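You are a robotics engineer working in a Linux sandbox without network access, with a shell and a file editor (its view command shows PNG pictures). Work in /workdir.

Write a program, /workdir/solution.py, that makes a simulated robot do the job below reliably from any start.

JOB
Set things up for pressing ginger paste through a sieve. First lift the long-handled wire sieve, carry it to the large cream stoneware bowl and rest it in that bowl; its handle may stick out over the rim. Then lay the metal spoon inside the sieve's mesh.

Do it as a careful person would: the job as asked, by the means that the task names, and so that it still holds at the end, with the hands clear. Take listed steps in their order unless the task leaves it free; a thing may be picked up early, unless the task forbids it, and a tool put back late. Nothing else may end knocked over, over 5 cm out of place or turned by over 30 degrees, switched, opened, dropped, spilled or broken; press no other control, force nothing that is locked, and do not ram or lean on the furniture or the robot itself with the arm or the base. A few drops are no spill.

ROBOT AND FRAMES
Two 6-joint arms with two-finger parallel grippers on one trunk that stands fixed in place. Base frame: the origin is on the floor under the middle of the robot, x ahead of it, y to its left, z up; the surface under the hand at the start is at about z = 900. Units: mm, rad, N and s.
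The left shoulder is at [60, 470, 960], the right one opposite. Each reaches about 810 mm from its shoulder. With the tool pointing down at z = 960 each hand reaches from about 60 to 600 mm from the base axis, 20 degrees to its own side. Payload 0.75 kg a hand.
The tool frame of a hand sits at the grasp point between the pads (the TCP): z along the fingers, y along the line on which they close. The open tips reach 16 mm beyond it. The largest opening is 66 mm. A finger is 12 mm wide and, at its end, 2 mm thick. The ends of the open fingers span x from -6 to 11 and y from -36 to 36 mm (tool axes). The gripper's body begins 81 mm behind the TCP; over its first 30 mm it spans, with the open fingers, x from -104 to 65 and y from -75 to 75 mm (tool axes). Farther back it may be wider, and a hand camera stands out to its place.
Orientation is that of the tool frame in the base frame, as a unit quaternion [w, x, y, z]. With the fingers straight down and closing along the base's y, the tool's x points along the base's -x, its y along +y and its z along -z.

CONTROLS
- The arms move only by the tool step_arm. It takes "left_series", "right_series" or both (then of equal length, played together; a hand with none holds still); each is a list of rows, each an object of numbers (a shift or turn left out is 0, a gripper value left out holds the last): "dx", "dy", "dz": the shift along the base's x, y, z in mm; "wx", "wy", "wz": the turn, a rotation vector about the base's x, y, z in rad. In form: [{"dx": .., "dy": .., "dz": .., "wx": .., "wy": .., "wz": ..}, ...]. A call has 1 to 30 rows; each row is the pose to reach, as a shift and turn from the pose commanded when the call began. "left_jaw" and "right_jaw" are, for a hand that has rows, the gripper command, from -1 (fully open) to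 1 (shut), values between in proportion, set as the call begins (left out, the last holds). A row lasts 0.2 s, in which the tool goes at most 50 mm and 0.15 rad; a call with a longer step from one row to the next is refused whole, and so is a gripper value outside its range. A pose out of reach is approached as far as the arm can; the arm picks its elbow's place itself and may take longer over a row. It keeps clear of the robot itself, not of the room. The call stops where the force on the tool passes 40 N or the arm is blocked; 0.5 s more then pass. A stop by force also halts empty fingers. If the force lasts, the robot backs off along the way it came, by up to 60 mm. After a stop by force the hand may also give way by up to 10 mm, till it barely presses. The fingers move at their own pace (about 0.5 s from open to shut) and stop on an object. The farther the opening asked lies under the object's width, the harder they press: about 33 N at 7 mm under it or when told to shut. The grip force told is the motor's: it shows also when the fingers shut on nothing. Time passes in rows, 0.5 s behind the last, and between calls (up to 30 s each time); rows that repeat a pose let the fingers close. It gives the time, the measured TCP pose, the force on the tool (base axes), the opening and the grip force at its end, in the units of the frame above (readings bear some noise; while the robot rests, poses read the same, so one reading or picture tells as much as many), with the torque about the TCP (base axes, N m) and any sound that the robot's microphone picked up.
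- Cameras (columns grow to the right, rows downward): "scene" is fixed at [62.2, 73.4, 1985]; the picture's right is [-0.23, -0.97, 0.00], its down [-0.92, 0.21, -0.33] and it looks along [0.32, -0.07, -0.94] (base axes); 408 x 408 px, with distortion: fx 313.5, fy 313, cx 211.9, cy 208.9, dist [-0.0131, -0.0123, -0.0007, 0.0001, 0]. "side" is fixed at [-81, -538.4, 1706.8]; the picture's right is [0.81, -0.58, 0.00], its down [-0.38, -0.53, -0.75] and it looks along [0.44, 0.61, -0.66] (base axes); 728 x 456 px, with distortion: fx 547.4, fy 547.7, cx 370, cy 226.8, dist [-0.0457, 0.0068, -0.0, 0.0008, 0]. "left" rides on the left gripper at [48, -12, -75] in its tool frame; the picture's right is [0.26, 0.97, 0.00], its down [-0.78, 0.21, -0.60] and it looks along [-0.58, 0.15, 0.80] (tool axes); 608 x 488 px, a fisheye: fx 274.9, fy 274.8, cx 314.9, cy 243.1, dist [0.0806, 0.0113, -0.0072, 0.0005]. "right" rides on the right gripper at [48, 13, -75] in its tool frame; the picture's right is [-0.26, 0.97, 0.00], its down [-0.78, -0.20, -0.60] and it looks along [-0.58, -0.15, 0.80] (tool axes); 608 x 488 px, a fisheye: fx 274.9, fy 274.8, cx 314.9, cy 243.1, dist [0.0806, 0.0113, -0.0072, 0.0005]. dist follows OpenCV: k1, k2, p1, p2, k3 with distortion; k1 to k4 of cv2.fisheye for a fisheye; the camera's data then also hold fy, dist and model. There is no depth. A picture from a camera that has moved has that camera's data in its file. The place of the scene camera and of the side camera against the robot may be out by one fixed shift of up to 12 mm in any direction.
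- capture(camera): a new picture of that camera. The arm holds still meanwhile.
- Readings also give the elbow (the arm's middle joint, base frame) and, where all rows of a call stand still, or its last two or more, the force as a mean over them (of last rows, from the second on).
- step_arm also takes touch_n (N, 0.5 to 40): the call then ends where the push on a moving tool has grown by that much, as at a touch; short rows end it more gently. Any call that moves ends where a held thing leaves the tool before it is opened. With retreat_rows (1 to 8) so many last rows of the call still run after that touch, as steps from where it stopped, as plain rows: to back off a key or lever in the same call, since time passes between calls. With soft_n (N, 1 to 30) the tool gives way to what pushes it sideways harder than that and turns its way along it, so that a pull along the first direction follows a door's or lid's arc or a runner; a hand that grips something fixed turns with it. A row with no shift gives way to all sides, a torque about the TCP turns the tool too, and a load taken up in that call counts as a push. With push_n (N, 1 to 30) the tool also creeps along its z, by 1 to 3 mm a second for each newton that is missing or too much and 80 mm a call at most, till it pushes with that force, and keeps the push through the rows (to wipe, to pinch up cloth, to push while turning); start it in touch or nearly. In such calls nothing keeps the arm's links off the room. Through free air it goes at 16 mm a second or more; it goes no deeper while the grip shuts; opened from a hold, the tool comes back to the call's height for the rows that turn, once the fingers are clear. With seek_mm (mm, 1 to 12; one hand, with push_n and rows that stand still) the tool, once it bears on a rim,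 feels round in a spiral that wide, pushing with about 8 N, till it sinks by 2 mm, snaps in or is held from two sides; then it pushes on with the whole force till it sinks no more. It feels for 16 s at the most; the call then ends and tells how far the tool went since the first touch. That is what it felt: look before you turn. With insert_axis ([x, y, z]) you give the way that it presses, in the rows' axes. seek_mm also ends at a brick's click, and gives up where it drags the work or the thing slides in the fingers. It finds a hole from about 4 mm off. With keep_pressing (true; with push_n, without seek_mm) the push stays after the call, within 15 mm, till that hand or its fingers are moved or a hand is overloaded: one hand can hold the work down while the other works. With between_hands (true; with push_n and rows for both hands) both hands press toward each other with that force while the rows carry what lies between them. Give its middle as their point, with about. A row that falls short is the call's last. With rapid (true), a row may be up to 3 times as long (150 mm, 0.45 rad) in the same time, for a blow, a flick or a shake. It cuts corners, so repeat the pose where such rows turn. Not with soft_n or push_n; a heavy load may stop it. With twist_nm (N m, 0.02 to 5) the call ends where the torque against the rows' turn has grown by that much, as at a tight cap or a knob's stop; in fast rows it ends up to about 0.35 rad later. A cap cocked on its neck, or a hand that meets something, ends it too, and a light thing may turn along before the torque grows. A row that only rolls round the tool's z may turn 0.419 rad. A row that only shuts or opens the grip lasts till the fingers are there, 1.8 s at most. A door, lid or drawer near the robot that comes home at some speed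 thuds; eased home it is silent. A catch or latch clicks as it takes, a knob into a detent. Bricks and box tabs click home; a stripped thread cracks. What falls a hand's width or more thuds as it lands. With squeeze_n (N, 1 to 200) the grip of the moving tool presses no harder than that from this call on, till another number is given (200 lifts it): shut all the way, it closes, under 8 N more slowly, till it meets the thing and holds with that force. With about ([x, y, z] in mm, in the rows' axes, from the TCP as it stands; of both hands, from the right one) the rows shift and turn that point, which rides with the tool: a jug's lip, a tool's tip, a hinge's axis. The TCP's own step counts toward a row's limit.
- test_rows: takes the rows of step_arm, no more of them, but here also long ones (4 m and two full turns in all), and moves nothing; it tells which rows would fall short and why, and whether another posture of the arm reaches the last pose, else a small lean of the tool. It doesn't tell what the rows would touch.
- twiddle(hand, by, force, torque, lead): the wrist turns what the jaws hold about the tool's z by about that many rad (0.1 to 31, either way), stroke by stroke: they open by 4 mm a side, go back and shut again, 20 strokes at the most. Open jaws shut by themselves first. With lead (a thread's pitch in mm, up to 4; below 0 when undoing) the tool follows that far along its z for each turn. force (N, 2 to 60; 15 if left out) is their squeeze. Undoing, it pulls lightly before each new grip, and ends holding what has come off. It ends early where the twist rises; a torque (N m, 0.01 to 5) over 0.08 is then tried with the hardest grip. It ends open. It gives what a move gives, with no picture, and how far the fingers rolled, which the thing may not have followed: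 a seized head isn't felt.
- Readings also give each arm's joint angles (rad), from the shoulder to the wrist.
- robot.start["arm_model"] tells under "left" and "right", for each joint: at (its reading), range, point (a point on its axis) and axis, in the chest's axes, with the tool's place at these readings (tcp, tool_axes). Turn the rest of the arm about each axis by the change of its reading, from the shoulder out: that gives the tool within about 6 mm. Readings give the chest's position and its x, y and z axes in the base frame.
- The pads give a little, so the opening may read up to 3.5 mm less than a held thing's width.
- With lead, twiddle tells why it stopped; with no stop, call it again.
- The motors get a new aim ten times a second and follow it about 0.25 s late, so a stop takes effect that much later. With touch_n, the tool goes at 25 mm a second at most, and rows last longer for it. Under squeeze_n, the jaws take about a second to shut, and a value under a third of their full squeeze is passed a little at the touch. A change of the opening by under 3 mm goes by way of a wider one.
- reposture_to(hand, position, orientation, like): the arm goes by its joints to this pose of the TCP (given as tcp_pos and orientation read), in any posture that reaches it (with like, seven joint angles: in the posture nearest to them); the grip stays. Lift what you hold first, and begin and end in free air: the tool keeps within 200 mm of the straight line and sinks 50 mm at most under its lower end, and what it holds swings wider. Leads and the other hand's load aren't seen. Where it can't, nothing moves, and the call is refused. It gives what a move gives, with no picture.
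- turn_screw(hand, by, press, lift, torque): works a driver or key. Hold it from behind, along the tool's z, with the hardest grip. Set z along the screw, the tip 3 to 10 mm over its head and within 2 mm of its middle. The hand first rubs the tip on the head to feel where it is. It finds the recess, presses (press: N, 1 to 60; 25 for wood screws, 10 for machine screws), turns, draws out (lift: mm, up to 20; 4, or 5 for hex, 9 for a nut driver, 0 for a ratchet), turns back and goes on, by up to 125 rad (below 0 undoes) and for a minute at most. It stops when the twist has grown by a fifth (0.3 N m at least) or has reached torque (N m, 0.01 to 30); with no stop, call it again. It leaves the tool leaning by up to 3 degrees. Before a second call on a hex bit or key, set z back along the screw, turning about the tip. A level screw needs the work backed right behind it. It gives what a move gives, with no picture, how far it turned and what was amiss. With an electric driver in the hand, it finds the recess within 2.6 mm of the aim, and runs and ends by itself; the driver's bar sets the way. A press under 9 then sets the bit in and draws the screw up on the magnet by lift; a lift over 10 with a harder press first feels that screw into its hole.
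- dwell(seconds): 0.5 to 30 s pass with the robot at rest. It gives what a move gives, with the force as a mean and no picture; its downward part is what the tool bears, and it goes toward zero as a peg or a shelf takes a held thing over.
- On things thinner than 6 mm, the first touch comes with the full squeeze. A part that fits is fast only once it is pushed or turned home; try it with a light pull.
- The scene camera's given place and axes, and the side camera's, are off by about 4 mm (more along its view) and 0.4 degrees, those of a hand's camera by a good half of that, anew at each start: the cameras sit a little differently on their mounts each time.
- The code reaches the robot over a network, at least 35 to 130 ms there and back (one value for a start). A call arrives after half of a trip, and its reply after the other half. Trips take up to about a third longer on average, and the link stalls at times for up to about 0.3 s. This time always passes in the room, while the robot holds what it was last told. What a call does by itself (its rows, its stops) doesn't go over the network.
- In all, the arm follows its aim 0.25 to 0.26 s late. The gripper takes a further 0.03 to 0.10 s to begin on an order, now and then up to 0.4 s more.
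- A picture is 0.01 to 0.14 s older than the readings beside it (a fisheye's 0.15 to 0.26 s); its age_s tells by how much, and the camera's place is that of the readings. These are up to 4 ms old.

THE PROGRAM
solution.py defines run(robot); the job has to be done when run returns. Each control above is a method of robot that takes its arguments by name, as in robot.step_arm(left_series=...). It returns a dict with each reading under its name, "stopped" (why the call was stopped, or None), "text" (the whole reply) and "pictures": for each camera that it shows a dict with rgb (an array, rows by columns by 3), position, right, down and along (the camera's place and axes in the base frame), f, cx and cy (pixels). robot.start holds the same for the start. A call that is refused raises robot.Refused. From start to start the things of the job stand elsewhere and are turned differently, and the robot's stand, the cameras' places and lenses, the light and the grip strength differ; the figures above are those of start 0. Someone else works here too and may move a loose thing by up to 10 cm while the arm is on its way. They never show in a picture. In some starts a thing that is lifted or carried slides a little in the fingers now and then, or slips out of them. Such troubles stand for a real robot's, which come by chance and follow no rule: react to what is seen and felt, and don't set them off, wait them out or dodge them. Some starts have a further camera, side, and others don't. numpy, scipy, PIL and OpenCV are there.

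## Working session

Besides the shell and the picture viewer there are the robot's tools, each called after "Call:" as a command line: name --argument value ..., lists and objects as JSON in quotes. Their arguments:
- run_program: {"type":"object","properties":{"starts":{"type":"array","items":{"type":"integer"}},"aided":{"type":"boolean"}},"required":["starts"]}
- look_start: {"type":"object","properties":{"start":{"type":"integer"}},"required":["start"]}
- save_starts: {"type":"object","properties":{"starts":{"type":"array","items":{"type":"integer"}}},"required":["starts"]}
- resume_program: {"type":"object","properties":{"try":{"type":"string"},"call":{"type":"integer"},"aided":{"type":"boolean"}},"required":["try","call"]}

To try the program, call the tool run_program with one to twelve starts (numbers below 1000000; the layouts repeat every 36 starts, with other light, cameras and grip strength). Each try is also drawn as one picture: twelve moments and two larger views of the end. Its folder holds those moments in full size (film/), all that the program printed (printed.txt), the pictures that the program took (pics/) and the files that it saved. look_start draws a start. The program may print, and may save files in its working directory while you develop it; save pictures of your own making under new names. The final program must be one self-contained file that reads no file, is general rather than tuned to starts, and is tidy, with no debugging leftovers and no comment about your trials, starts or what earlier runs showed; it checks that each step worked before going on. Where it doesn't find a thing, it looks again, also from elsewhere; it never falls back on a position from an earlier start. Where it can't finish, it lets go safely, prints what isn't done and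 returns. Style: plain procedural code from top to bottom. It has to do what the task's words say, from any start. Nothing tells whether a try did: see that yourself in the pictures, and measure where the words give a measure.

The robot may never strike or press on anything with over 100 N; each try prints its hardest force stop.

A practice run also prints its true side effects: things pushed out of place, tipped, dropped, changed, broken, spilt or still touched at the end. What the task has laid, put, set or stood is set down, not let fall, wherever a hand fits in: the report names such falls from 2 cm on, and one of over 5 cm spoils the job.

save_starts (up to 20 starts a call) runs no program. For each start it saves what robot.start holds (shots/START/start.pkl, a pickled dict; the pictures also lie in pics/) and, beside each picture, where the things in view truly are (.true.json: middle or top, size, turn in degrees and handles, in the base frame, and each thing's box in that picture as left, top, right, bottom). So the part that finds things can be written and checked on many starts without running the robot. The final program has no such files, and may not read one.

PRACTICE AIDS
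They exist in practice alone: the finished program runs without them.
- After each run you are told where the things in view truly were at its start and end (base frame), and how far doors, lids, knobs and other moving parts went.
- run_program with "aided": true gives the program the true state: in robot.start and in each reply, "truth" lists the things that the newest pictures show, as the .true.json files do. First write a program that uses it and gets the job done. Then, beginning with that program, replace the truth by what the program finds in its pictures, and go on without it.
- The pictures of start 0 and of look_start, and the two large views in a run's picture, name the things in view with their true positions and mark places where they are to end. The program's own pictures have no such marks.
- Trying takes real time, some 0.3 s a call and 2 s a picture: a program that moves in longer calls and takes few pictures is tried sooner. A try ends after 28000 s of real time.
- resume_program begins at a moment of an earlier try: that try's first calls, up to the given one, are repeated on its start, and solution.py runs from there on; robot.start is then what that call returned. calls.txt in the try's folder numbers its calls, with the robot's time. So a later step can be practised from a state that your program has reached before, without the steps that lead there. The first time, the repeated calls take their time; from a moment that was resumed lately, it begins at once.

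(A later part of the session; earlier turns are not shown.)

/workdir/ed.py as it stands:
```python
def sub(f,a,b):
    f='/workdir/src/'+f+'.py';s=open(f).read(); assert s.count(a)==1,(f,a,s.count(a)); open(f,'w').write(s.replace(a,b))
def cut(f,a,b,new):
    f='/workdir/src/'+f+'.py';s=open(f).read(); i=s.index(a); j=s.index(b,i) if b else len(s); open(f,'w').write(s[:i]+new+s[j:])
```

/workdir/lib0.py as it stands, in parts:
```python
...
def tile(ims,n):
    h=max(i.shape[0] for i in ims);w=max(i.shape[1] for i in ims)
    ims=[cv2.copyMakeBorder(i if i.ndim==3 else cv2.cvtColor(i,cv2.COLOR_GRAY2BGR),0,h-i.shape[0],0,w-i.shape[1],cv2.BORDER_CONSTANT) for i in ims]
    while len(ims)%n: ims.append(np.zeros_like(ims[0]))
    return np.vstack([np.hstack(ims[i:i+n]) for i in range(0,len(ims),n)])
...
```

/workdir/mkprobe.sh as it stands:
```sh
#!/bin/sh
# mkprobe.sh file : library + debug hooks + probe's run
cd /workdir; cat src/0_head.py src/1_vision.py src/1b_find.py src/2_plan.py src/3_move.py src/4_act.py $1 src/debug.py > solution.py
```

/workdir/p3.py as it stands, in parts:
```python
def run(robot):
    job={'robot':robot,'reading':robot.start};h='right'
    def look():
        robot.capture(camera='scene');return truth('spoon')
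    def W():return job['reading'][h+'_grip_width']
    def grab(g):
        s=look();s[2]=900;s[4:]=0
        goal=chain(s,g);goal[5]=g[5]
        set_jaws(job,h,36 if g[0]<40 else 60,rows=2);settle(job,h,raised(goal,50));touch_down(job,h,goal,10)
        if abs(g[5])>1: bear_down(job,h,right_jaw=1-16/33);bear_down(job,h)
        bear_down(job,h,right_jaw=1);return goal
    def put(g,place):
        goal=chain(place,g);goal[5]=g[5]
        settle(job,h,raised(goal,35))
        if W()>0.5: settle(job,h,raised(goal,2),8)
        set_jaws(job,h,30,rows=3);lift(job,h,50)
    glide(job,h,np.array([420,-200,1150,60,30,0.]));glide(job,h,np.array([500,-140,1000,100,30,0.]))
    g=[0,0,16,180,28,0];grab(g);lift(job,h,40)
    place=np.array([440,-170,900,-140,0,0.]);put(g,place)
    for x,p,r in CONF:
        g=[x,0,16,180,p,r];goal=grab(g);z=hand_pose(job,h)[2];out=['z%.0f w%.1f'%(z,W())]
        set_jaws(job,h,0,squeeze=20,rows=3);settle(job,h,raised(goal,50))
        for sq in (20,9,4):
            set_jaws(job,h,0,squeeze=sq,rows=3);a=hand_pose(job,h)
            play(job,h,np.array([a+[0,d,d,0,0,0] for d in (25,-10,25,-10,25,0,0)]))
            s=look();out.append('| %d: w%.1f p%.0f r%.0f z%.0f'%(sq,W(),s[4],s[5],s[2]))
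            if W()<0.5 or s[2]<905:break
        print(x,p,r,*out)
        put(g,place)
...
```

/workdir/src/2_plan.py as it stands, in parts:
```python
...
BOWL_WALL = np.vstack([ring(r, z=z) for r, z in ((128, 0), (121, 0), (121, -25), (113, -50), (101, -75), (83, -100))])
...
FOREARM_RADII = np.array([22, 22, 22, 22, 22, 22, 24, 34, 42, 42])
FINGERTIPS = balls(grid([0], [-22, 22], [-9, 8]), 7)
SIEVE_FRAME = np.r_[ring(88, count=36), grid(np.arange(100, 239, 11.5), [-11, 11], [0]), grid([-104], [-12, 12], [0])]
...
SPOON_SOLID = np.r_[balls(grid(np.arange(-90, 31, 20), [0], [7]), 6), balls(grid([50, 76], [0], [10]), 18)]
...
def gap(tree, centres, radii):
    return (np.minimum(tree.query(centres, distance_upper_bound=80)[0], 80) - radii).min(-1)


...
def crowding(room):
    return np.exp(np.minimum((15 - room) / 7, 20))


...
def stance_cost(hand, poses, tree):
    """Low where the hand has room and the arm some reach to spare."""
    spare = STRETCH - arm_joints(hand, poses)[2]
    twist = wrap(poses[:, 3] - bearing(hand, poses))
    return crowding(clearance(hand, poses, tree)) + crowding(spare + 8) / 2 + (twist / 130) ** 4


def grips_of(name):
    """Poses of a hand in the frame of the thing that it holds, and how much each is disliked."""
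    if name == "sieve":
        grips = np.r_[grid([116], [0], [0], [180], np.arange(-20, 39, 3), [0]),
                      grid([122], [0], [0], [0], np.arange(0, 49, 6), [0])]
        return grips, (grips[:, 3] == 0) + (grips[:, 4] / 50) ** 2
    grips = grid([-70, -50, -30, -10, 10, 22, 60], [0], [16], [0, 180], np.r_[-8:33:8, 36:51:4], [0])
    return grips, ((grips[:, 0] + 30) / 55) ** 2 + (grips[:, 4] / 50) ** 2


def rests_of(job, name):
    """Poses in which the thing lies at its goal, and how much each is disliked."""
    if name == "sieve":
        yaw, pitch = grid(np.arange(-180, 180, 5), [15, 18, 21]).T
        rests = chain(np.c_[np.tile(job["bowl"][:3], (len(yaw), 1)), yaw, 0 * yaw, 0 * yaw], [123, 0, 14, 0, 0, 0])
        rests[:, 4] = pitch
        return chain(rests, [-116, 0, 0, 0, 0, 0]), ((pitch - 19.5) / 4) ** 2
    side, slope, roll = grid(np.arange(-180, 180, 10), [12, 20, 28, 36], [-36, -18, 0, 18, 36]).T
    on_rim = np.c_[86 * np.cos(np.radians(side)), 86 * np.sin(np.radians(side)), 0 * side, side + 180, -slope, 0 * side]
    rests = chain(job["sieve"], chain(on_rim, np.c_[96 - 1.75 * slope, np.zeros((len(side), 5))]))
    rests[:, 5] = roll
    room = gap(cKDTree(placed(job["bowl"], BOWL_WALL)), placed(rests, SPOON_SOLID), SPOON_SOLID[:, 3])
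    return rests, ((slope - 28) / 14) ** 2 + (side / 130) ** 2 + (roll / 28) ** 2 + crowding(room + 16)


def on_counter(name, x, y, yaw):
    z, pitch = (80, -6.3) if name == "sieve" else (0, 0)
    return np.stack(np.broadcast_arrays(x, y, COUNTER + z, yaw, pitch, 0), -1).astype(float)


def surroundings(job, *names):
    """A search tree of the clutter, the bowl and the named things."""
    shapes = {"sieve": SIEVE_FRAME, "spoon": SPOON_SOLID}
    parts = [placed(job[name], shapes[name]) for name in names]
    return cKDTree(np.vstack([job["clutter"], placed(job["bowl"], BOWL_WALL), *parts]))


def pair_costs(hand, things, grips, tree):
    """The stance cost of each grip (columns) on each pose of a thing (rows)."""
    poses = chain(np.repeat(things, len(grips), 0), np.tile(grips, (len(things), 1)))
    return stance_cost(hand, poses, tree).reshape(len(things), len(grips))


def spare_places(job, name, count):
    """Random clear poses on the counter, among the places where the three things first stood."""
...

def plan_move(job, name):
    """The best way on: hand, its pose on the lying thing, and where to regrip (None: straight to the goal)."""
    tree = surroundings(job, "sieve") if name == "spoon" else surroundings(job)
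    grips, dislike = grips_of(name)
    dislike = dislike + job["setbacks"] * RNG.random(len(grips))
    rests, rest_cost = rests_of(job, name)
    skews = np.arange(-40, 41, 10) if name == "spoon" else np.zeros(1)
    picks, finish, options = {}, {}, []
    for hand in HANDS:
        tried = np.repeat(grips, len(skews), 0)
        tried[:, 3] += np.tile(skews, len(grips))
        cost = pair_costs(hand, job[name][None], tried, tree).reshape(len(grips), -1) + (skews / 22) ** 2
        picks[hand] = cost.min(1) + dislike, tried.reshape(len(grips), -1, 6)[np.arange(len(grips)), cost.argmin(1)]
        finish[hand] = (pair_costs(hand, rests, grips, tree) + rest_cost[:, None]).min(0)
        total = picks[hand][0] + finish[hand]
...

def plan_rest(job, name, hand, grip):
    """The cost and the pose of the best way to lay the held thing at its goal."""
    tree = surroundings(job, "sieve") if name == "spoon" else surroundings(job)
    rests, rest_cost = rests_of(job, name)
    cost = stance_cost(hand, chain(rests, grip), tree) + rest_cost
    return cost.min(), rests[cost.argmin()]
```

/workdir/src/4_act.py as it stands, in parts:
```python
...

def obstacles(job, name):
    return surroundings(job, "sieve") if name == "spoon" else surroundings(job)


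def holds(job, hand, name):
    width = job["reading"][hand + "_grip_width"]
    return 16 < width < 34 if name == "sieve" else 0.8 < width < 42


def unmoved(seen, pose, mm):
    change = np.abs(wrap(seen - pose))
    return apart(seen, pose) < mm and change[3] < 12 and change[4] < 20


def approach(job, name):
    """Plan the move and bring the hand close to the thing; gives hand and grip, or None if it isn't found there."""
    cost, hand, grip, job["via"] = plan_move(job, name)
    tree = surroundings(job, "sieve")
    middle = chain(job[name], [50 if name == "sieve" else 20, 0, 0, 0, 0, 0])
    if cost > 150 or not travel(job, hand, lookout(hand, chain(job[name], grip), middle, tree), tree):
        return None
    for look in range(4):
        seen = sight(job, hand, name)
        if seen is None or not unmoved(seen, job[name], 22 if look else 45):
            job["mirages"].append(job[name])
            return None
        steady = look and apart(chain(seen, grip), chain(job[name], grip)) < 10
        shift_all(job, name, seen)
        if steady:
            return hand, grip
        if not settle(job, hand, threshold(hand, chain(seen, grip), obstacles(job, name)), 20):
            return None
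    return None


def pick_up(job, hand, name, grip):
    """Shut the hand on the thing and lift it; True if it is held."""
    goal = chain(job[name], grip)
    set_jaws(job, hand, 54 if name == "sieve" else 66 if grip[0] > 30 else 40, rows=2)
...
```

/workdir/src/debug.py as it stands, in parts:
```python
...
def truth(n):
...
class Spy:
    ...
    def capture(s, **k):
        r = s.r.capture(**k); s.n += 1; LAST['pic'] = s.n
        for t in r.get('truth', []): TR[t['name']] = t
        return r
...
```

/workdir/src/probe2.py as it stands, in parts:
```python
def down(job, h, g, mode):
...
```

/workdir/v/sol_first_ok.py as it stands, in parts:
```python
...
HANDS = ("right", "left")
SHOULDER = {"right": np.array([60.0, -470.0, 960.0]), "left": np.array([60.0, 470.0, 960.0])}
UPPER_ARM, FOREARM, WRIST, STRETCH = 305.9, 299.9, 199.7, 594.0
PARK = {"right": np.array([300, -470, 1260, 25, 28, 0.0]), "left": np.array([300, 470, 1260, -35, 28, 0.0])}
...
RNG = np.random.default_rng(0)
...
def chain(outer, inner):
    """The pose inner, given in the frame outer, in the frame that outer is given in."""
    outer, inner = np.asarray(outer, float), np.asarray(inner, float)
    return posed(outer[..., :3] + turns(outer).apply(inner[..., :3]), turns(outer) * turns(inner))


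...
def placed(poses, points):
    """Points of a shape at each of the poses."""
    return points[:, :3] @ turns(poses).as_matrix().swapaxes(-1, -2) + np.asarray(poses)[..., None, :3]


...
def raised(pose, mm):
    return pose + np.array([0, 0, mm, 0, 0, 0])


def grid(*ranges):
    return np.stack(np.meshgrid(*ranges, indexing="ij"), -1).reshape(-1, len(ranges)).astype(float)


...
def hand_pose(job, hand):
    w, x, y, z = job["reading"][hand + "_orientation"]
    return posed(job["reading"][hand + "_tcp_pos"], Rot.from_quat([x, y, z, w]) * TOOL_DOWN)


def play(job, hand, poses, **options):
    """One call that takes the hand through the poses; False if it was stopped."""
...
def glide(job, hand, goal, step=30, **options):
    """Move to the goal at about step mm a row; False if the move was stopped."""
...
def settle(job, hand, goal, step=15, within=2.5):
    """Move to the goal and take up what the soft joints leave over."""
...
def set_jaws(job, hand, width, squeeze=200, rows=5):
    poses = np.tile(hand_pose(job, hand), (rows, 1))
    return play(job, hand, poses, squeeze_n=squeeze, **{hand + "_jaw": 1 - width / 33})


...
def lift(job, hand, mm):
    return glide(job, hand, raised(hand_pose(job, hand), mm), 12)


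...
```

Call:
resume_program --try "017_start4" --call 41 --aided true

```text
start 4: the program ran to its end; ended at 742 s after 481 calls; force stops 0; side effects: none; picture: runs/020_start4/film.png
truly, at the start (base frame, mm): sieve middle [350.0, -230.0, 946.0], turned -90.0 degrees; stoneware mixing bowl middle [367.0, 115.0, 962.0], turned 172.0 degrees; spoon middle [515.0, -140.0, 909.0], turned -74.0 degrees; yellow citrus reamer middle [524.0, -337.0, 1030.0], turned -90.0 degrees; batter tub lid middle [423.0, -535.0, 1105.0], turned -90.0 degrees; juicer cup middle [516.0, -336.0, 961.0], turned -90.0 degrees; batter tub middle [423.0, -535.0, 1003.0], turned -90.0 degrees; gold jar lid middle [644.0, -253.0, 1022.0], turned -70.0 degrees; hand soap pump middle [675.0, -186.0, 1091.0], slid to -0.0 (shut 0.0, open 12.0)
truly, at the end (base frame, mm): sieve middle [329.0, 34.0, 990.0], turned -112.0 degrees; stoneware mixing bowl middle [367.0, 113.0, 962.0], turned 173.0 degrees; spoon middle [434.0, -177.0, 909.0], turned -140.0 degrees; juicer cup middle [516.0, -336.0, 961.0], turned -90.0 degrees; yellow citrus reamer middle [524.0, -337.0, 1030.0], turned -90.0 degrees; gold jar lid middle [644.0, -253.0, 1022.0], turned -70.0 degrees; ginger paste jar middle [644.0, -253.0, 962.0], turned -70.0 degrees; hand soap bottle middle [683.0, -190.0, 986.0], turned -65.0 degrees; hand soap pump middle [675.0, -186.0, 1091.0], slid to -0.0 (shut 0.0, open 12.0); steel milk jug middle [619.0, -386.0, 947.0], turned -150.0 degrees; batter tub middle [423.0, -535.0, 1003.0], turned -90.0 degrees; batter tub lid middle [423.0, -535.0, 1105.0], turned -90.0 degrees; front lid clip middle [738.0, -266.0, 1100.0], turned to 0.0 degrees (shut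 0.0, open 110.0); brown sugar bag middle [794.0, -259.0, 992.0], turned -83.0 degrees; left lid clip middle [791.0, -169.0, 1100.0], turned to 0.0 degrees (shut 0.0, open 110.0); tall food box middle [802.0, -258.0, 1007.0], turned -83.0 degrees
truly, parts that move: hand soap pump slides from 0 (shut) to 12 (open) mm: -0 at the start, -0 to -0 on the way, -0 at the end; front lid clip turns from 0 (shut) to 110 (open) degrees: 0 at the start, 0 to 0 on the way, 0 at the end; left lid clip turns from 0 (shut) to 110 (open) degrees: 0 at the start, 0 to 0 on the way, 0 at the end
-50 20 0 z919 w10.1 | 20: w0.0 p-2 r17 z900
-25 20 0 z918 w8.2 | 20: w8.2 p-4 r19 z954 | 9: w0.0 p-2 r14 z900
0 20 0 z918 w6.0 | 20: w6.0 p-2 r6 z952 | 9: w6.5 p-6 r8 z955 | 4: w6.7 p-25 r25 z955
15 20 0 z918 w4.1 | 20: w4.1 p-2 r19 z954 | 9: w4.3 p-2 r19 z953 | 4: w4.3 p-2 r16 z954
28 20 0 z918 w5.5 | 20: w4.3 p-2 r19 z954 | 9: w3.8 p-2 r18 z955 | 4: w3.8 p-4 r18 z955
-50 36 0 z919 w10.1 | 20: w0.0 p-2 r14 z900
-25 36 0 z919 w8.6 | 20: w0.0 p-2 r17 z900
0 36 0 z918 w6.2 | 20: w6.2 p-4 r17 z953 | 9: w6.7 p-4 r17 z953 | 4: w0.0 p0 r4 z900
15 36 0 z918 w5.3 | 20: w0.0 p0 r0 z900
28 36 0 z918 w4.8 | 20: w0.0 p0 r4 z900
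-50 48 0 z917 w10.3 | 20: w0.0 p0 r2 z900
-25 48 0 z916 w8.9 | 20: w8.9 p-4 r7 z954 | 9: w0.0 p-4 r177 z901
0 48 0 z916 w5.0 | 20: w5.0 p-4 r173 z958 | 9: w5.5 p-6 r173 z962 | 4: w5.5 p-6 r172 z962
15 48 0 z916 w5.3 | 20: w5.3 p-2 r173 z954 | 9: w5.5 p-2 r173 z956 | 4: w0.0 p0 r0 z900
28 48 0 z918 w5.3 | 20: w5.0 p-4 r4 z954 | 9: w5.5 p-4 r5 z953 | 4: w5.8 p-8 r9 z956
10 25 15 z919 w5.8 | 20: w5.8 p-2 r9 z953 | 9: w6.0 p-4 r9 z955 | 4: w6.2 p-11 r14 z955
10 40 15 z918 w5.8 | 20: w6.0 p-2 r9 z954 | 9: w6.5 p-4 r8 z957 | 4: w6.7 p-40 r40 z955
22 25 -22 z920 w2.6 | 20: w1.4 p-6 r64 z956 | 9: w1.9 p-6 r64 z957 | 4: w1.9 p-9 r63 z960
60 30 0 z919 w35.5 | 20: w0.0 p-2 r17 z900
```

```bash
cd /workdir
python - <<'E'
s=open('p3.py').read()
a=s.index("    glide(job,h,np.array([420");
s=s[:a]+'''    s=look();Y=180 if s[3]<0 else 0
    g=[0,0,16,180,28,0] if Y else [-20,0,16,0,36,0]
    glide(job,h,np.array([420,-200,1150,50,30,0.]));glide(job,h,raised(chain(s*[1,1,1,1,0,0],g),80))
    grab(g);lift(job,h,40)
    place=np.array([440,-170,900,40-Y,0,0.]);put(g,place)
    for x,p,r in CONF:
        g=[x,0,16,Y,p,r];goal=grab(g);z=hand_pose(job,h)[2];out=['z%.0f w%.1f'%(z,W())]
        settle(job,h,raised(goal,40));out.append('lift %.1f'%W())
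        for sq in (200,12):
            set_jaws(job,h,0,squeeze=sq,rows=3);a=hand_pose(job,h)
            play(job,h,np.array([a+[0,d,d,0,0,0] for d in (25,-10,25,-10,25,0,0)]))
            out.append('| %.1f'%W())
        s=look();print(x,p,r,*out,'p%.0f r%.0f'%(s[4],s[5]))
        put(g,place)
CONF=[(x,p,0) for p in (5,25,36,45) for x in (-12,0,10,20)]
'''
open('p4.py','w').write(s)
E
./mkprobe.sh p4.py; grep capture runs/017_start0/calls.txt | sed -n 8,13p
```

```text
38 68.1 s capture
39 68.2 s capture
40 70.3 s capture
41 70.6 s capture
45 95.1 s capture
48 98.6 s capture
```

Call:
resume_program --try "017_start4" --call 41 --aided true

```text
start 4: the program ran to its end; ended at 603 s after 386 calls; force stops 0; side effects: none; picture: runs/021_start4/film.png
truly, at the start (base frame, mm): sieve middle [350.0, -230.0, 946.0], turned -90.0 degrees; stoneware mixing bowl middle [367.0, 115.0, 962.0], turned 172.0 degrees; spoon middle [515.0, -140.0, 909.0], turned -74.0 degrees; yellow citrus reamer middle [524.0, -337.0, 1030.0], turned -90.0 degrees; batter tub lid middle [423.0, -535.0, 1105.0], turned -90.0 degrees; juicer cup middle [516.0, -336.0, 961.0], turned -90.0 degrees; batter tub middle [423.0, -535.0, 1003.0], turned -90.0 degrees; gold jar lid middle [644.0, -253.0, 1022.0], turned -70.0 degrees; hand soap pump middle [675.0, -186.0, 1091.0], slid to -0.0 (shut 0.0, open 12.0)
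truly, at the end (base frame, mm): sieve middle [329.0, 34.0, 990.0], turned -112.0 degrees; stoneware mixing bowl middle [367.0, 113.0, 962.0], turned 173.0 degrees; spoon middle [441.0, -174.0, 909.0], turned -135.0 degrees; juicer cup middle [516.0, -336.0, 961.0], turned -90.0 degrees; yellow citrus reamer middle [524.0, -337.0, 1030.0], turned -90.0 degrees; ginger paste jar middle [644.0, -253.0, 962.0], turned -70.0 degrees; gold jar lid middle [644.0, -253.0, 1022.0], turned -70.0 degrees; hand soap bottle middle [683.0, -190.0, 986.0], turned -65.0 degrees; steel milk jug middle [619.0, -386.0, 947.0], turned -150.0 degrees; hand soap pump middle [675.0, -186.0, 1091.0], slid to -0.0 (shut 0.0, open 12.0); batter tub middle [423.0, -535.0, 1003.0], turned -90.0 degrees; front lid clip middle [738.0, -266.0, 1100.0], turned to 0.0 degrees (shut 0.0, open 110.0); brown sugar bag middle [794.0, -259.0, 992.0], turned -83.0 degrees; batter tub lid middle [423.0, -535.0, 1105.0], turned -90.0 degrees; tall food box middle [802.0, -258.0, 1007.0], turned -83.0 degrees; left lid clip middle [791.0, -169.0, 1100.0], turned to 0.0 degrees (shut 0.0, open 110.0)
truly, parts that move: hand soap pump slides from 0 (shut) to 12 (open) mm: -0 at the start, -0 to -0 on the way, -0 at the end; front lid clip turns from 0 (shut) to 110 (open) degrees: 0 at the start, 0 to 0 on the way, 0 at the end; left lid clip turns from 0 (shut) to 110 (open) degrees: 0 at the start, 0 to 0 on the way, 0 at the end
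-12 5 0 z916 w7.2 lift 7.2 | 7.2 | 7.4 p-2 r1
0 5 0 z916 w5.0 lift 5.0 | 5.0 | 5.3 p-2 r2
10 5 0 z916 w3.6 lift 3.6 | 3.6 | 3.8 p-2 r1
20 5 0 z916 w2.9 lift 2.9 | 2.9 | 2.6 p-4 r4
-12 25 0 z919 w7.7 lift 7.7 | 7.7 | 7.9 p-4 r5
0 25 0 z918 w6.2 lift 6.2 | 6.2 | 6.7 p-4 r14
10 25 0 z918 w5.3 lift 5.3 | 0.0 | 0.0 p-2 r14
20 25 0 z918 w3.4 lift 3.4 | 3.4 | 3.6 p-4 r14
-12 36 0 z919 w7.2 lift 7.2 | 7.2 | 7.7 p-4 r19
0 36 0 z919 w6.0 lift 6.2 | 6.2 | 6.7 p-4 r15
10 36 0 z919 w5.3 lift 5.3 | 5.3 | 5.5 p-2 r19
20 36 0 z918 w4.8 lift 4.8 | 4.8 | 5.3 p-4 r6
-12 45 0 z918 w7.9 lift 7.9 | 7.9 | 7.9 p-27 r27
0 45 0 z918 w7.0 lift 7.0 | 7.0 | 7.2 p-4 r6
10 45 0 z918 w5.5 lift 5.8 | 5.8 | 6.0 p-15 r17
20 45 0 z917 w4.8 lift 4.8 | 4.8 | 5.0 p-4 r21
```

Call:
resume_program --try "017_start0" --call 40 --aided true

```text
start 0: the program ran to its end; ended at 614 s after 397 calls; force stops 0; side effects: none; picture: runs/022_start0/film.png
truly, at the start (base frame, mm): sieve middle [339.0, -202.0, 946.0], turned -87.0 degrees; stoneware mixing bowl middle [357.0, 147.0, 962.0], turned -174.0 degrees; spoon middle [587.0, -62.0, 909.0], turned 19.0 degrees; batter tub lid middle [423.0, -535.0, 1105.0], turned -90.0 degrees; batter tub middle [423.0, -535.0, 1003.0], turned -90.0 degrees; yellow citrus reamer middle [524.0, -337.0, 1030.0], turned -90.0 degrees; juicer cup middle [516.0, -336.0, 961.0], turned -90.0 degrees; spare tub lid middle [577.0, -709.0, 1107.0], turned -90.0 degrees; spare tub middle [577.0, -712.0, 1004.0], turned -90.0 degrees; steel milk jug middle [619.0, -386.0, 947.0], turned -150.0 degrees; gold jar lid middle [644.0, -253.0, 1022.0], turned -70.0 degrees
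truly, at the end (base frame, mm): sieve middle [316.0, 66.0, 991.0], turned -112.0 degrees; stoneware mixing bowl middle [356.0, 147.0, 962.0], turned -172.0 degrees; spoon middle [440.0, -165.0, 909.0], turned 37.0 degrees; juicer cup middle [516.0, -336.0, 961.0], turned -90.0 degrees; yellow citrus reamer middle [524.0, -337.0, 1030.0], turned -90.0 degrees; ginger paste jar middle [644.0, -253.0, 962.0], turned -70.0 degrees; gold jar lid middle [644.0, -253.0, 1022.0], turned -70.0 degrees; hand soap bottle middle [683.0, -190.0, 986.0], turned -65.0 degrees; hand soap pump middle [675.0, -186.0, 1091.0], slid to -0.0 (shut 0.0, open 12.0); steel milk jug middle [619.0, -386.0, 947.0], turned -150.0 degrees; front lid clip middle [738.0, -266.0, 1100.0], turned to 0.0 degrees (shut 0.0, open 110.0); brown sugar bag middle [794.0, -259.0, 992.0], turned -83.0 degrees; tall food box middle [802.0, -258.0, 1007.0], turned -83.0 degrees; left lid clip middle [791.0, -169.0, 1100.0], turned to 0.0 degrees (shut 0.0, open 110.0); batter tub middle [423.0, -535.0, 1003.0], turned -90.0 degrees; loaf tin middle [660.0, 150.0, 935.0], turned -6.0 degrees
truly, parts that move: hand soap pump slides from 0 (shut) to 12 (open) mm: -0 at the start, -0 to -0 on the way, -0 at the end; front lid clip turns from 0 (shut) to 110 (open) degrees: 0 at the start, 0 to 0 on the way, 0 at the end; left lid clip turns from 0 (shut) to 110 (open) degrees: 0 at the start, 0 to 0 on the way, 0 at the end
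-12 5 0 z917 w0.0 lift 0.0 | 0.0 | 0.0 p2 r91
0 5 0 z917 w0.0 lift 0.0 | 0.0 | 0.0 p4 r92
10 5 0 z916 w0.0 lift 0.0 | 0.0 | 0.0 p2 r92
20 5 0 z917 w2.5 lift 2.5 | 2.5 | 2.7 p0 r30
-12 25 0 z920 w7.2 lift 7.2 | 7.2 | 7.5 p0 r6
0 25 0 z920 w5.3 lift 4.8 | 4.8 | 5.1 p0 r29
10 25 0 z920 w3.2 lift 3.2 | 3.2 | 3.4 p0 r20
20 25 0 z920 w3.6 lift 3.5 | 3.5 | 3.8 p0 r21
-12 36 0 z921 w6.5 lift 1.4 | 1.4 | 1.8 p7 r93
0 36 0 z919 w5.3 lift 5.3 | 5.3 | 5.7 p0 r15
10 36 0 z921 w3.8 lift 3.8 | 3.6 | 4.0 p0 r23
20 36 0 z921 w4.2 lift 4.2 | 4.0 | 4.3 p-2 r17
-12 45 0 z921 w1.4 lift 1.4 | 1.4 | 1.8 p0 r93
0 45 0 z918 w4.9 lift 4.9 | 4.8 | 5.2 p2 r27
10 45 0 z917 w4.2 lift 4.0 | 4.0 | 4.3 p0 r25
20 45 0 z920 w4.2 lift 4.2 | 4.2 | 4.5 p-2 r20
```

```bash
cd /workdir; grep -n capture runs/022_start0/calls.txt | sed -n 12,20p; cat > p5.py <<'E'
def run(robot):
    job={'robot':robot,'reading':robot.start};h='right'
    def W():return job['reading'][h+'_grip_width'],job['reading'][h+'_grasp_force']
    robot.capture(camera=h);print(hand_pose(job,h),truth('spoon'),W())
    for sq in (200,12,5,2):
        set_jaws(job,h,0,squeeze=sq);print(sq,W())
    set_jaws(job,h,30);print(job['reading']['text'][-200:]);robot.capture(camera=h);print(truth('spoon'))
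    for sq in (200,12,5,2):
        set_jaws(job,h,0,squeeze=sq);print(sq,W())
    robot.capture(camera=h)
E
./mkprobe.sh p5.py
```

```text
44:44 76.7 s capture
63:63 104.4 s capture
79:79 129.0 s capture
85:85 136.1 s capture
101:101 158.5 s capture
106:106 164.2 s capture
122:122 187.1 s capture
128:128 194.3 s capture
145:145 219.5 s capture
```

Call:
resume_program --try "022_start0" --call 79 --aided true

```text
start 0: the program ran to its end; ended at 144 s after 12 calls; force stops 0; side effects: spoon was dropped, not set down; spoon was let fall 5 cm into its place; picture: runs/023_start0/film.png
truly, at the start (base frame, mm): sieve middle [339.0, -202.0, 946.0], turned -87.0 degrees; stoneware mixing bowl middle [357.0, 147.0, 962.0], turned -174.0 degrees; spoon middle [587.0, -62.0, 909.0], turned 19.0 degrees; batter tub lid middle [423.0, -535.0, 1105.0], turned -90.0 degrees; batter tub middle [423.0, -535.0, 1003.0], turned -90.0 degrees; yellow citrus reamer middle [524.0, -337.0, 1030.0], turned -90.0 degrees; juicer cup middle [516.0, -336.0, 961.0], turned -90.0 degrees; spare tub lid middle [577.0, -709.0, 1107.0], turned -90.0 degrees; spare tub middle [577.0, -712.0, 1004.0], turned -90.0 degrees; steel milk jug middle [619.0, -386.0, 947.0], turned -150.0 degrees; gold jar lid middle [644.0, -253.0, 1022.0], turned -70.0 degrees
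truly, at the end (base frame, mm): sieve middle [316.0, 66.0, 991.0], turned -112.0 degrees; stoneware mixing bowl middle [356.0, 147.0, 962.0], turned -172.0 degrees; spoon middle [387.0, -155.0, 909.0], turned 74.0 degrees; juicer cup middle [516.0, -336.0, 961.0], turned -90.0 degrees; yellow citrus reamer middle [524.0, -337.0, 1030.0], turned -90.0 degrees; ginger paste jar middle [644.0, -253.0, 962.0], turned -70.0 degrees; gold jar lid middle [644.0, -253.0, 1022.0], turned -70.0 degrees; hand soap bottle middle [683.0, -190.0, 986.0], turned -65.0 degrees; hand soap pump middle [675.0, -186.0, 1091.0], slid to -0.0 (shut 0.0, open 12.0); steel milk jug middle [619.0, -386.0, 947.0], turned -150.0 degrees; front lid clip middle [738.0, -266.0, 1100.0], turned to 0.0 degrees (shut 0.0, open 110.0); batter tub middle [423.0, -535.0, 1003.0], turned -90.0 degrees; brown sugar bag middle [794.0, -259.0, 992.0], turned -83.0 degrees; batter tub lid middle [423.0, -535.0, 1105.0], turned -90.0 degrees; tall food box middle [802.0, -258.0, 1007.0], turned -83.0 degrees; left lid clip middle [791.0, -169.0, 1100.0], turned to 0.0 degrees (shut 0.0, open 110.0)
truly, parts that move: hand soap pump slides from 0 (shut) to 12 (open) mm: -0 at the start, -0 to -0 on the way, -0 at the end; front lid clip turns from 0 (shut) to 110 (open) degrees: 0 at the start, 0 to 0 on the way, 0 at the end; left lid clip turns from 0 (shut) to 110 (open) degrees: 0 at the start, 0 to 0 on the way, 0 at the end
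[ 425. -173.  963.   54.    6.   -1.] [ 431. -163.  953.   61.    2.   91.] (0.0, 30.6)
200 (0.0, 29.8)
12 (0.0, 29.9)
5 (0.0, 30.0)
2 (0.0, 30.0)
right_elbow: [182.1, -372.8, 1223.0]
right joints allow a turn about the tool's z of: [3.316, -2.793]
chest position: [-0.0, 0.1, 960.2]
chest axes: [[1.0, 0.0, 0.0], [0.0, 1.0, 0.0], [0.0, 0.0, 1.0]]
[ 387. -155.  900.   74.    0.    4.]
200 (0.0, 25.7)
12 (0.0, 26.0)
5 (0.0, 25.6)
2 (0.0, 25.7)
```

```bash
cd /workdir; python - <<'E'
import glob,cv2,numpy as np
fs=[f for f in sorted(glob.glob('runs/023_*/pics/*right.png'))][-3:];print(fs)
cv2.imwrite('v/a.png',np.hstack([cv2.imread(f)[:380,80:540] for f in fs]))
E
```

```text
['runs/023_start0/pics/102_right.png', 'runs/023_start0/pics/109_right.png', 'runs/023_start0/pics/114_right.png']
```

View /workdir/v/a.png

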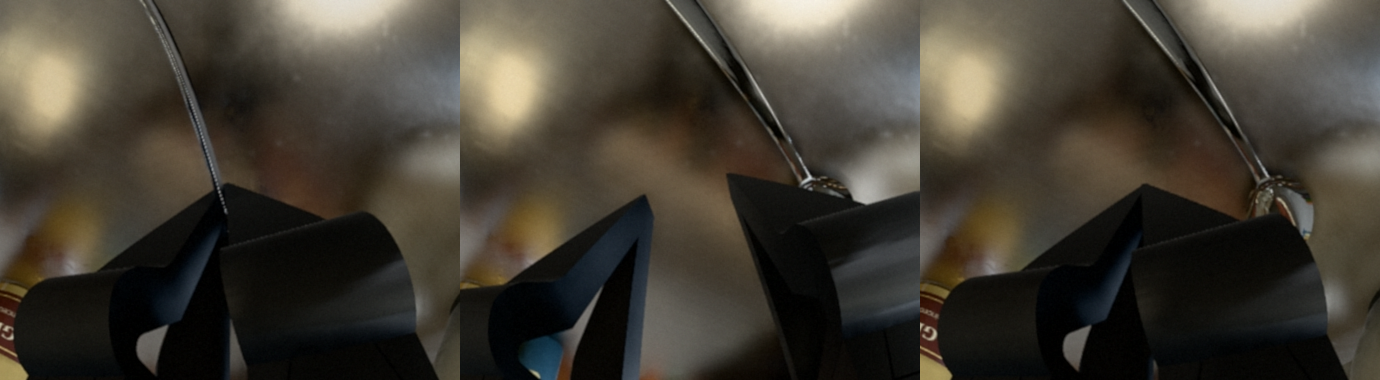

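```bash
cd /workdir
python - <<'E'
from ed import *
sub('0_head','199.7, 594.0','199.7, 586.0')
cut('2_plan','def grips_of','def on_counter','''def grips_of(name):
    """Poses of a hand in the frame of the lying thing, and how much each is disliked."""
    if name == "sieve":
        grips = grid([116], [0], [-5], [180], np.arange(-20, 39, 3), [0])
        return grips, ((grips[:, 4] - 22) / 22) ** 2
    grips = grid([-70, -50, -30, -12, 0, 10, 20], [0], [16], [0, 180], np.r_[-8:33:8, 36:49:4], [0])
    return grips, np.minimum(((grips[:, 0] - 8) / 22) ** 2, 2 - grips[:, 0] / 50) + ((grips[:, 4] - 15) / 40) ** 2


def carried(name, grips):
    """The grips as they are once the thing hangs in the hand: the spoon lines up, the sieve leans on the hand."""
    grips = np.array(grips, float)
    grips[..., 3], grips[..., 5] = 180 * np.round(grips[..., 3] / 180), 0
    if name == "sieve":
        grips[..., 4] = LEANING
    return grips


def rests_of(job, name):
    """Poses in which the thing lies at its goal, and how much each is disliked."""
    if name == "sieve":
        yaw, pitch = grid(np.arange(-180, 180, 5), [11, 14, 17, 20]).T
        rests = chain(np.c_[np.tile(job["bowl"][:3], (len(yaw), 1)), yaw, 0 * yaw, 0 * yaw], [120, 0, 9, 0, 0, 0])
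        rests[:, 4] = pitch
        return chain(rests, [-116, 0, 0, 0, 0, 0]), ((pitch - 18) / 4) ** 2
    side, slope, roll = grid(np.arange(-180, 180, 10), [12, 20, 28], [-36, -18, 0, 18, 36]).T
    on_rim = np.c_[86 * np.cos(np.radians(side)), 86 * np.sin(np.radians(side)), 0 * side, side + 180, -slope, 0 * side]
    rests = chain(job["sieve"], chain(on_rim, np.c_[96 - 1.75 * slope, np.zeros((len(side), 5))]))
    rests[:, 5] = roll
    room = gap(cKDTree(placed(job["bowl"], BOWL_WALL)), placed(rests, SPOON_SOLID), SPOON_SOLID[:, 3])
    return rests, ((slope - 25) / 14) ** 2 + (side / 180) ** 2 + (roll / 28) ** 2 + crowding(room + 16)


''')
sub('2_plan','FINGERTIPS = ','LEANING = 45.0  # angle between hand and sieve at which the end of the handle bears on the hand\nFINGERTIPS = ') if False else None
sub('1b_find','FINGERTIPS = ','FINGERTIPS = ') if False else None
s=open('src/2_plan.py').read()
s=s.replace('FINGERTIPS = balls','LEANING = 45.0  # angle of the hand to the sieve at which the end of the handle bears on the hand\nFINGERTIPS = balls',1)
open('src/2_plan.py','w').write(s)
cut('2_plan','def plan_move','def plan_rest','''def obstacles(job, name):
    return surroundings(job, "sieve") if name == "spoon" else surroundings(job)


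def plan_move(job, name):
    """The best way on: cost, hand, its pose on the lying thing, and where to regrip (None: straight to the goal)."""
    tree = obstacles(job, name)
    grips, dislike = grips_of(name)
    dislike = dislike + job["setbacks"] * RNG.random(len(grips))
    rests, rest_cost = rests_of(job, name)
    skews = grid([0], [0], [0], np.arange(-40, 41, 10), [0], [-14, 0, 14]) if name == "spoon" else np.zeros((1, 6))
    tried = grips[:, None] + skews
    picks, finish, options = {}, {}, []
    for hand in HANDS:
        cost = pair_costs(hand, job[name][None], tried.reshape(-1, 6), tree).reshape(len(grips), -1)
        cost += (skews[:, 3] / 24) ** 2 + (skews[:, 5] / 16) ** 2
        picks[hand] = cost.min(1) + dislike, tried[np.arange(len(grips)), cost.argmin(1)]
        finish[hand] = (pair_costs(hand, rests, carried(name, grips), tree) + rest_cost[:, None]).min(0)
        finish[hand] += np.maximum(-12 - grips[:, 0], 0)  # held by its tail, the spoon is only shifted low over the counter
        total = picks[hand][0] + finish[hand]
        options.append((total.min(), hand, picks[hand][1][total.argmin()], None))
    if min(option[0] for option in options) > 5:
        places = spare_places(job, name, 900)
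        onward = np.full(len(places), np.inf)
        for hand in HANDS:
            good = np.argsort(finish[hand] + dislike)[:40]
            cost = pair_costs(hand, places, grips[good], tree) + (finish[hand] + dislike)[good]
            onward = np.minimum(onward, cost.min(1))
        order = np.argsort(onward)[:60]
        for hand in HANDS:
            good = np.argsort(picks[hand][0])[:40]
            total = pair_costs(hand, places[order], grips[good], tree) + picks[hand][0][good] + onward[order, None] + 2
            place, grip = np.unravel_index(total.argmin(), total.shape)
            options.append((total.min(), hand, picks[hand][1][good[grip]], places[order[place]]))
    return min(options, key=lambda option: option[0])


''')
sub('2_plan','''    tree = surroundings(job, "sieve") if name == "spoon" else surroundings(job)
    rests, rest_cost = rests_of(job, name)
    cost = stance_cost(hand, chain(rests, grip), tree) + rest_cost''','''    rests, rest_cost = rests_of(job, name)
    cost = stance_cost(hand, chain(rests, grip), obstacles(job, name)) + rest_cost''')
cut('4_act','def obstacles','def holds','')
E
cat t_plan2.py
```

```text
from t_plan import *
from multiprocessing import Pool
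def one(s):
    C,tr=clutter(s);b,sv,sp=things(tr);t0=time.time()
    job=dict(clutter=C,bowl=b,sieve=sv,spoon=sp);out=['%2d D=%.0f'%(s,apart(b,SHOULDER['right']))]
    job['ground']=np.array([chain(sv,[-60,0,0,0,0,0])[:2],chain(sv,[150,0,0,0,0,0])[:2],b[:2],sp[:2]])
    for name in('sieve','spoon'):
        for k in range(3):
            c,hand,g,via=plan_move(job,name)
            tree=surroundings(job,'sieve') if name=='spoon' else surroundings(job)
            room=clearance(hand,chain(job[name],g)[None],tree)[0]
            G=g.copy();G[3]=np.round(G[3]/180)*180
            if via is None:
                _,rest=plan_rest(job,name,hand,G);h=chain(rest,G)
                out.append('   %s %.1f %s s%.0f y%.0f t%.0f room %.0f -> rest %s hand %s room %.0f'%(name,c,hand,g[0],g[3],g[4],room,(chain(invert(job['sieve']),rest) if name=='spoon' else rest)[3:6],h[2:],clearance(hand,h[None],tree)[0]))
                job[name]=rest
                if name=='sieve': job[name][2]=995.5;job[name][4]=15.4
                break
            out.append('   %s %.1f %s s%.0f y%.0f t%.0f room %.0f -> VIA %s'%(name,c,hand,g[0],g[3],g[4],room,via[[0,1,3]]));job[name]=via
    out[0]+=' %.1fs'%(time.time()-t0)
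    return '\n'.join(out)
for l in Pool(2).map(one,eval(sys.argv[1])): print(l)
```

```bash
cd /workdir && cat build.sh && wc -l src/* && cat src/0_head.py
```

```text
#!/bin/sh
cd /workdir; cat src/0_head.py src/1_vision.py src/1b_find.py src/2_plan.py src/3_move.py src/4_act.py > solution.py
[ "$1" = clean ] || cat src/debug.py >> solution.py
python -m pyflakes solution.py 2>/dev/null || python -c "import ast;ast.parse(open('/workdir/solution.py').read())"
   68 src/0_head.py
  146 src/1_vision.py
  120 src/1b_find.py
  236 src/2_plan.py
   88 src/3_move.py
  219 src/4_act.py
   68 src/debug.py
   41 src/probe1.py
   43 src/probe2.py
    8 src/probe3.py
   27 src/probe_lib.py
 1064 total
"""Rest the wire sieve in the stoneware bowl, then lay the spoon in its mesh.

A pose is [x, y, z, yaw, pitch, roll] in mm and degrees; a positive pitch lifts the +x end.
The frame of a hand sits at the TCP, with z back along the fingers and its camera on the -x side.
"""
import cv2
import numpy as np
from scipy.spatial import cKDTree
from scipy.spatial.transform import Rotation as Rot

COUNTER = 900.0
HANDS = ("right", "left")
SHOULDER = {"right": np.array([60.0, -470.0, 960.0]), "left": np.array([60.0, 470.0, 960.0])}
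UPPER_ARM, FOREARM, WRIST, STRETCH = 305.9, 299.9, 199.7, 586.0
PARK = {"right": np.array([300, -470, 1260, 25, 28, 0.0]), "left": np.array([300, 470, 1260, -35, 28, 0.0])}
TOOL_DOWN = Rot.from_quat([0, 1, 0, 0])
RNG = np.random.default_rng(0)


# Poses and shapes

def turns(poses):
    return Rot.from_euler("ZYX", np.asarray(poses, float)[..., 3:] * [1, -1, 1], degrees=True)


def posed(place, turn):
    return np.concatenate([place, turn.as_euler("ZYX", degrees=True) * [1, -1, 1]], -1)


def chain(outer, inner):
    """The pose inner, given in the frame outer, in the frame that outer is given in."""
    outer, inner = np.asarray(outer, float), np.asarray(inner, float)
    return posed(outer[..., :3] + turns(outer).apply(inner[..., :3]), turns(outer) * turns(inner))


def invert(pose):
    back = turns(pose).inv()
    return posed(-back.apply(np.asarray(pose, float)[..., :3]), back)


def placed(poses, points):
    """Points of a shape at each of the poses."""
    return points[:, :3] @ turns(poses).as_matrix().swapaxes(-1, -2) + np.asarray(poses)[..., None, :3]


def wrap(degrees):
    return (degrees + 180) % 360 - 180


def apart(a, b):
    return np.linalg.norm(np.asarray(a)[..., :2] - np.asarray(b)[..., :2], axis=-1)


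def raised(pose, mm):
    return pose + np.array([0, 0, mm, 0, 0, 0])


def grid(*ranges):
    return np.stack(np.meshgrid(*ranges, indexing="ij"), -1).reshape(-1, len(ranges)).astype(float)


def ring(rx, ry=None, x=0.0, z=0.0, count=72):
    a = np.linspace(0, 2 * np.pi, count + 1)
    return np.c_[x + rx * np.cos(a), (ry or rx) * np.sin(a), np.full(count + 1, z)]


def balls(points, radius):
    return np.c_[points, np.full(len(points), radius)]
```

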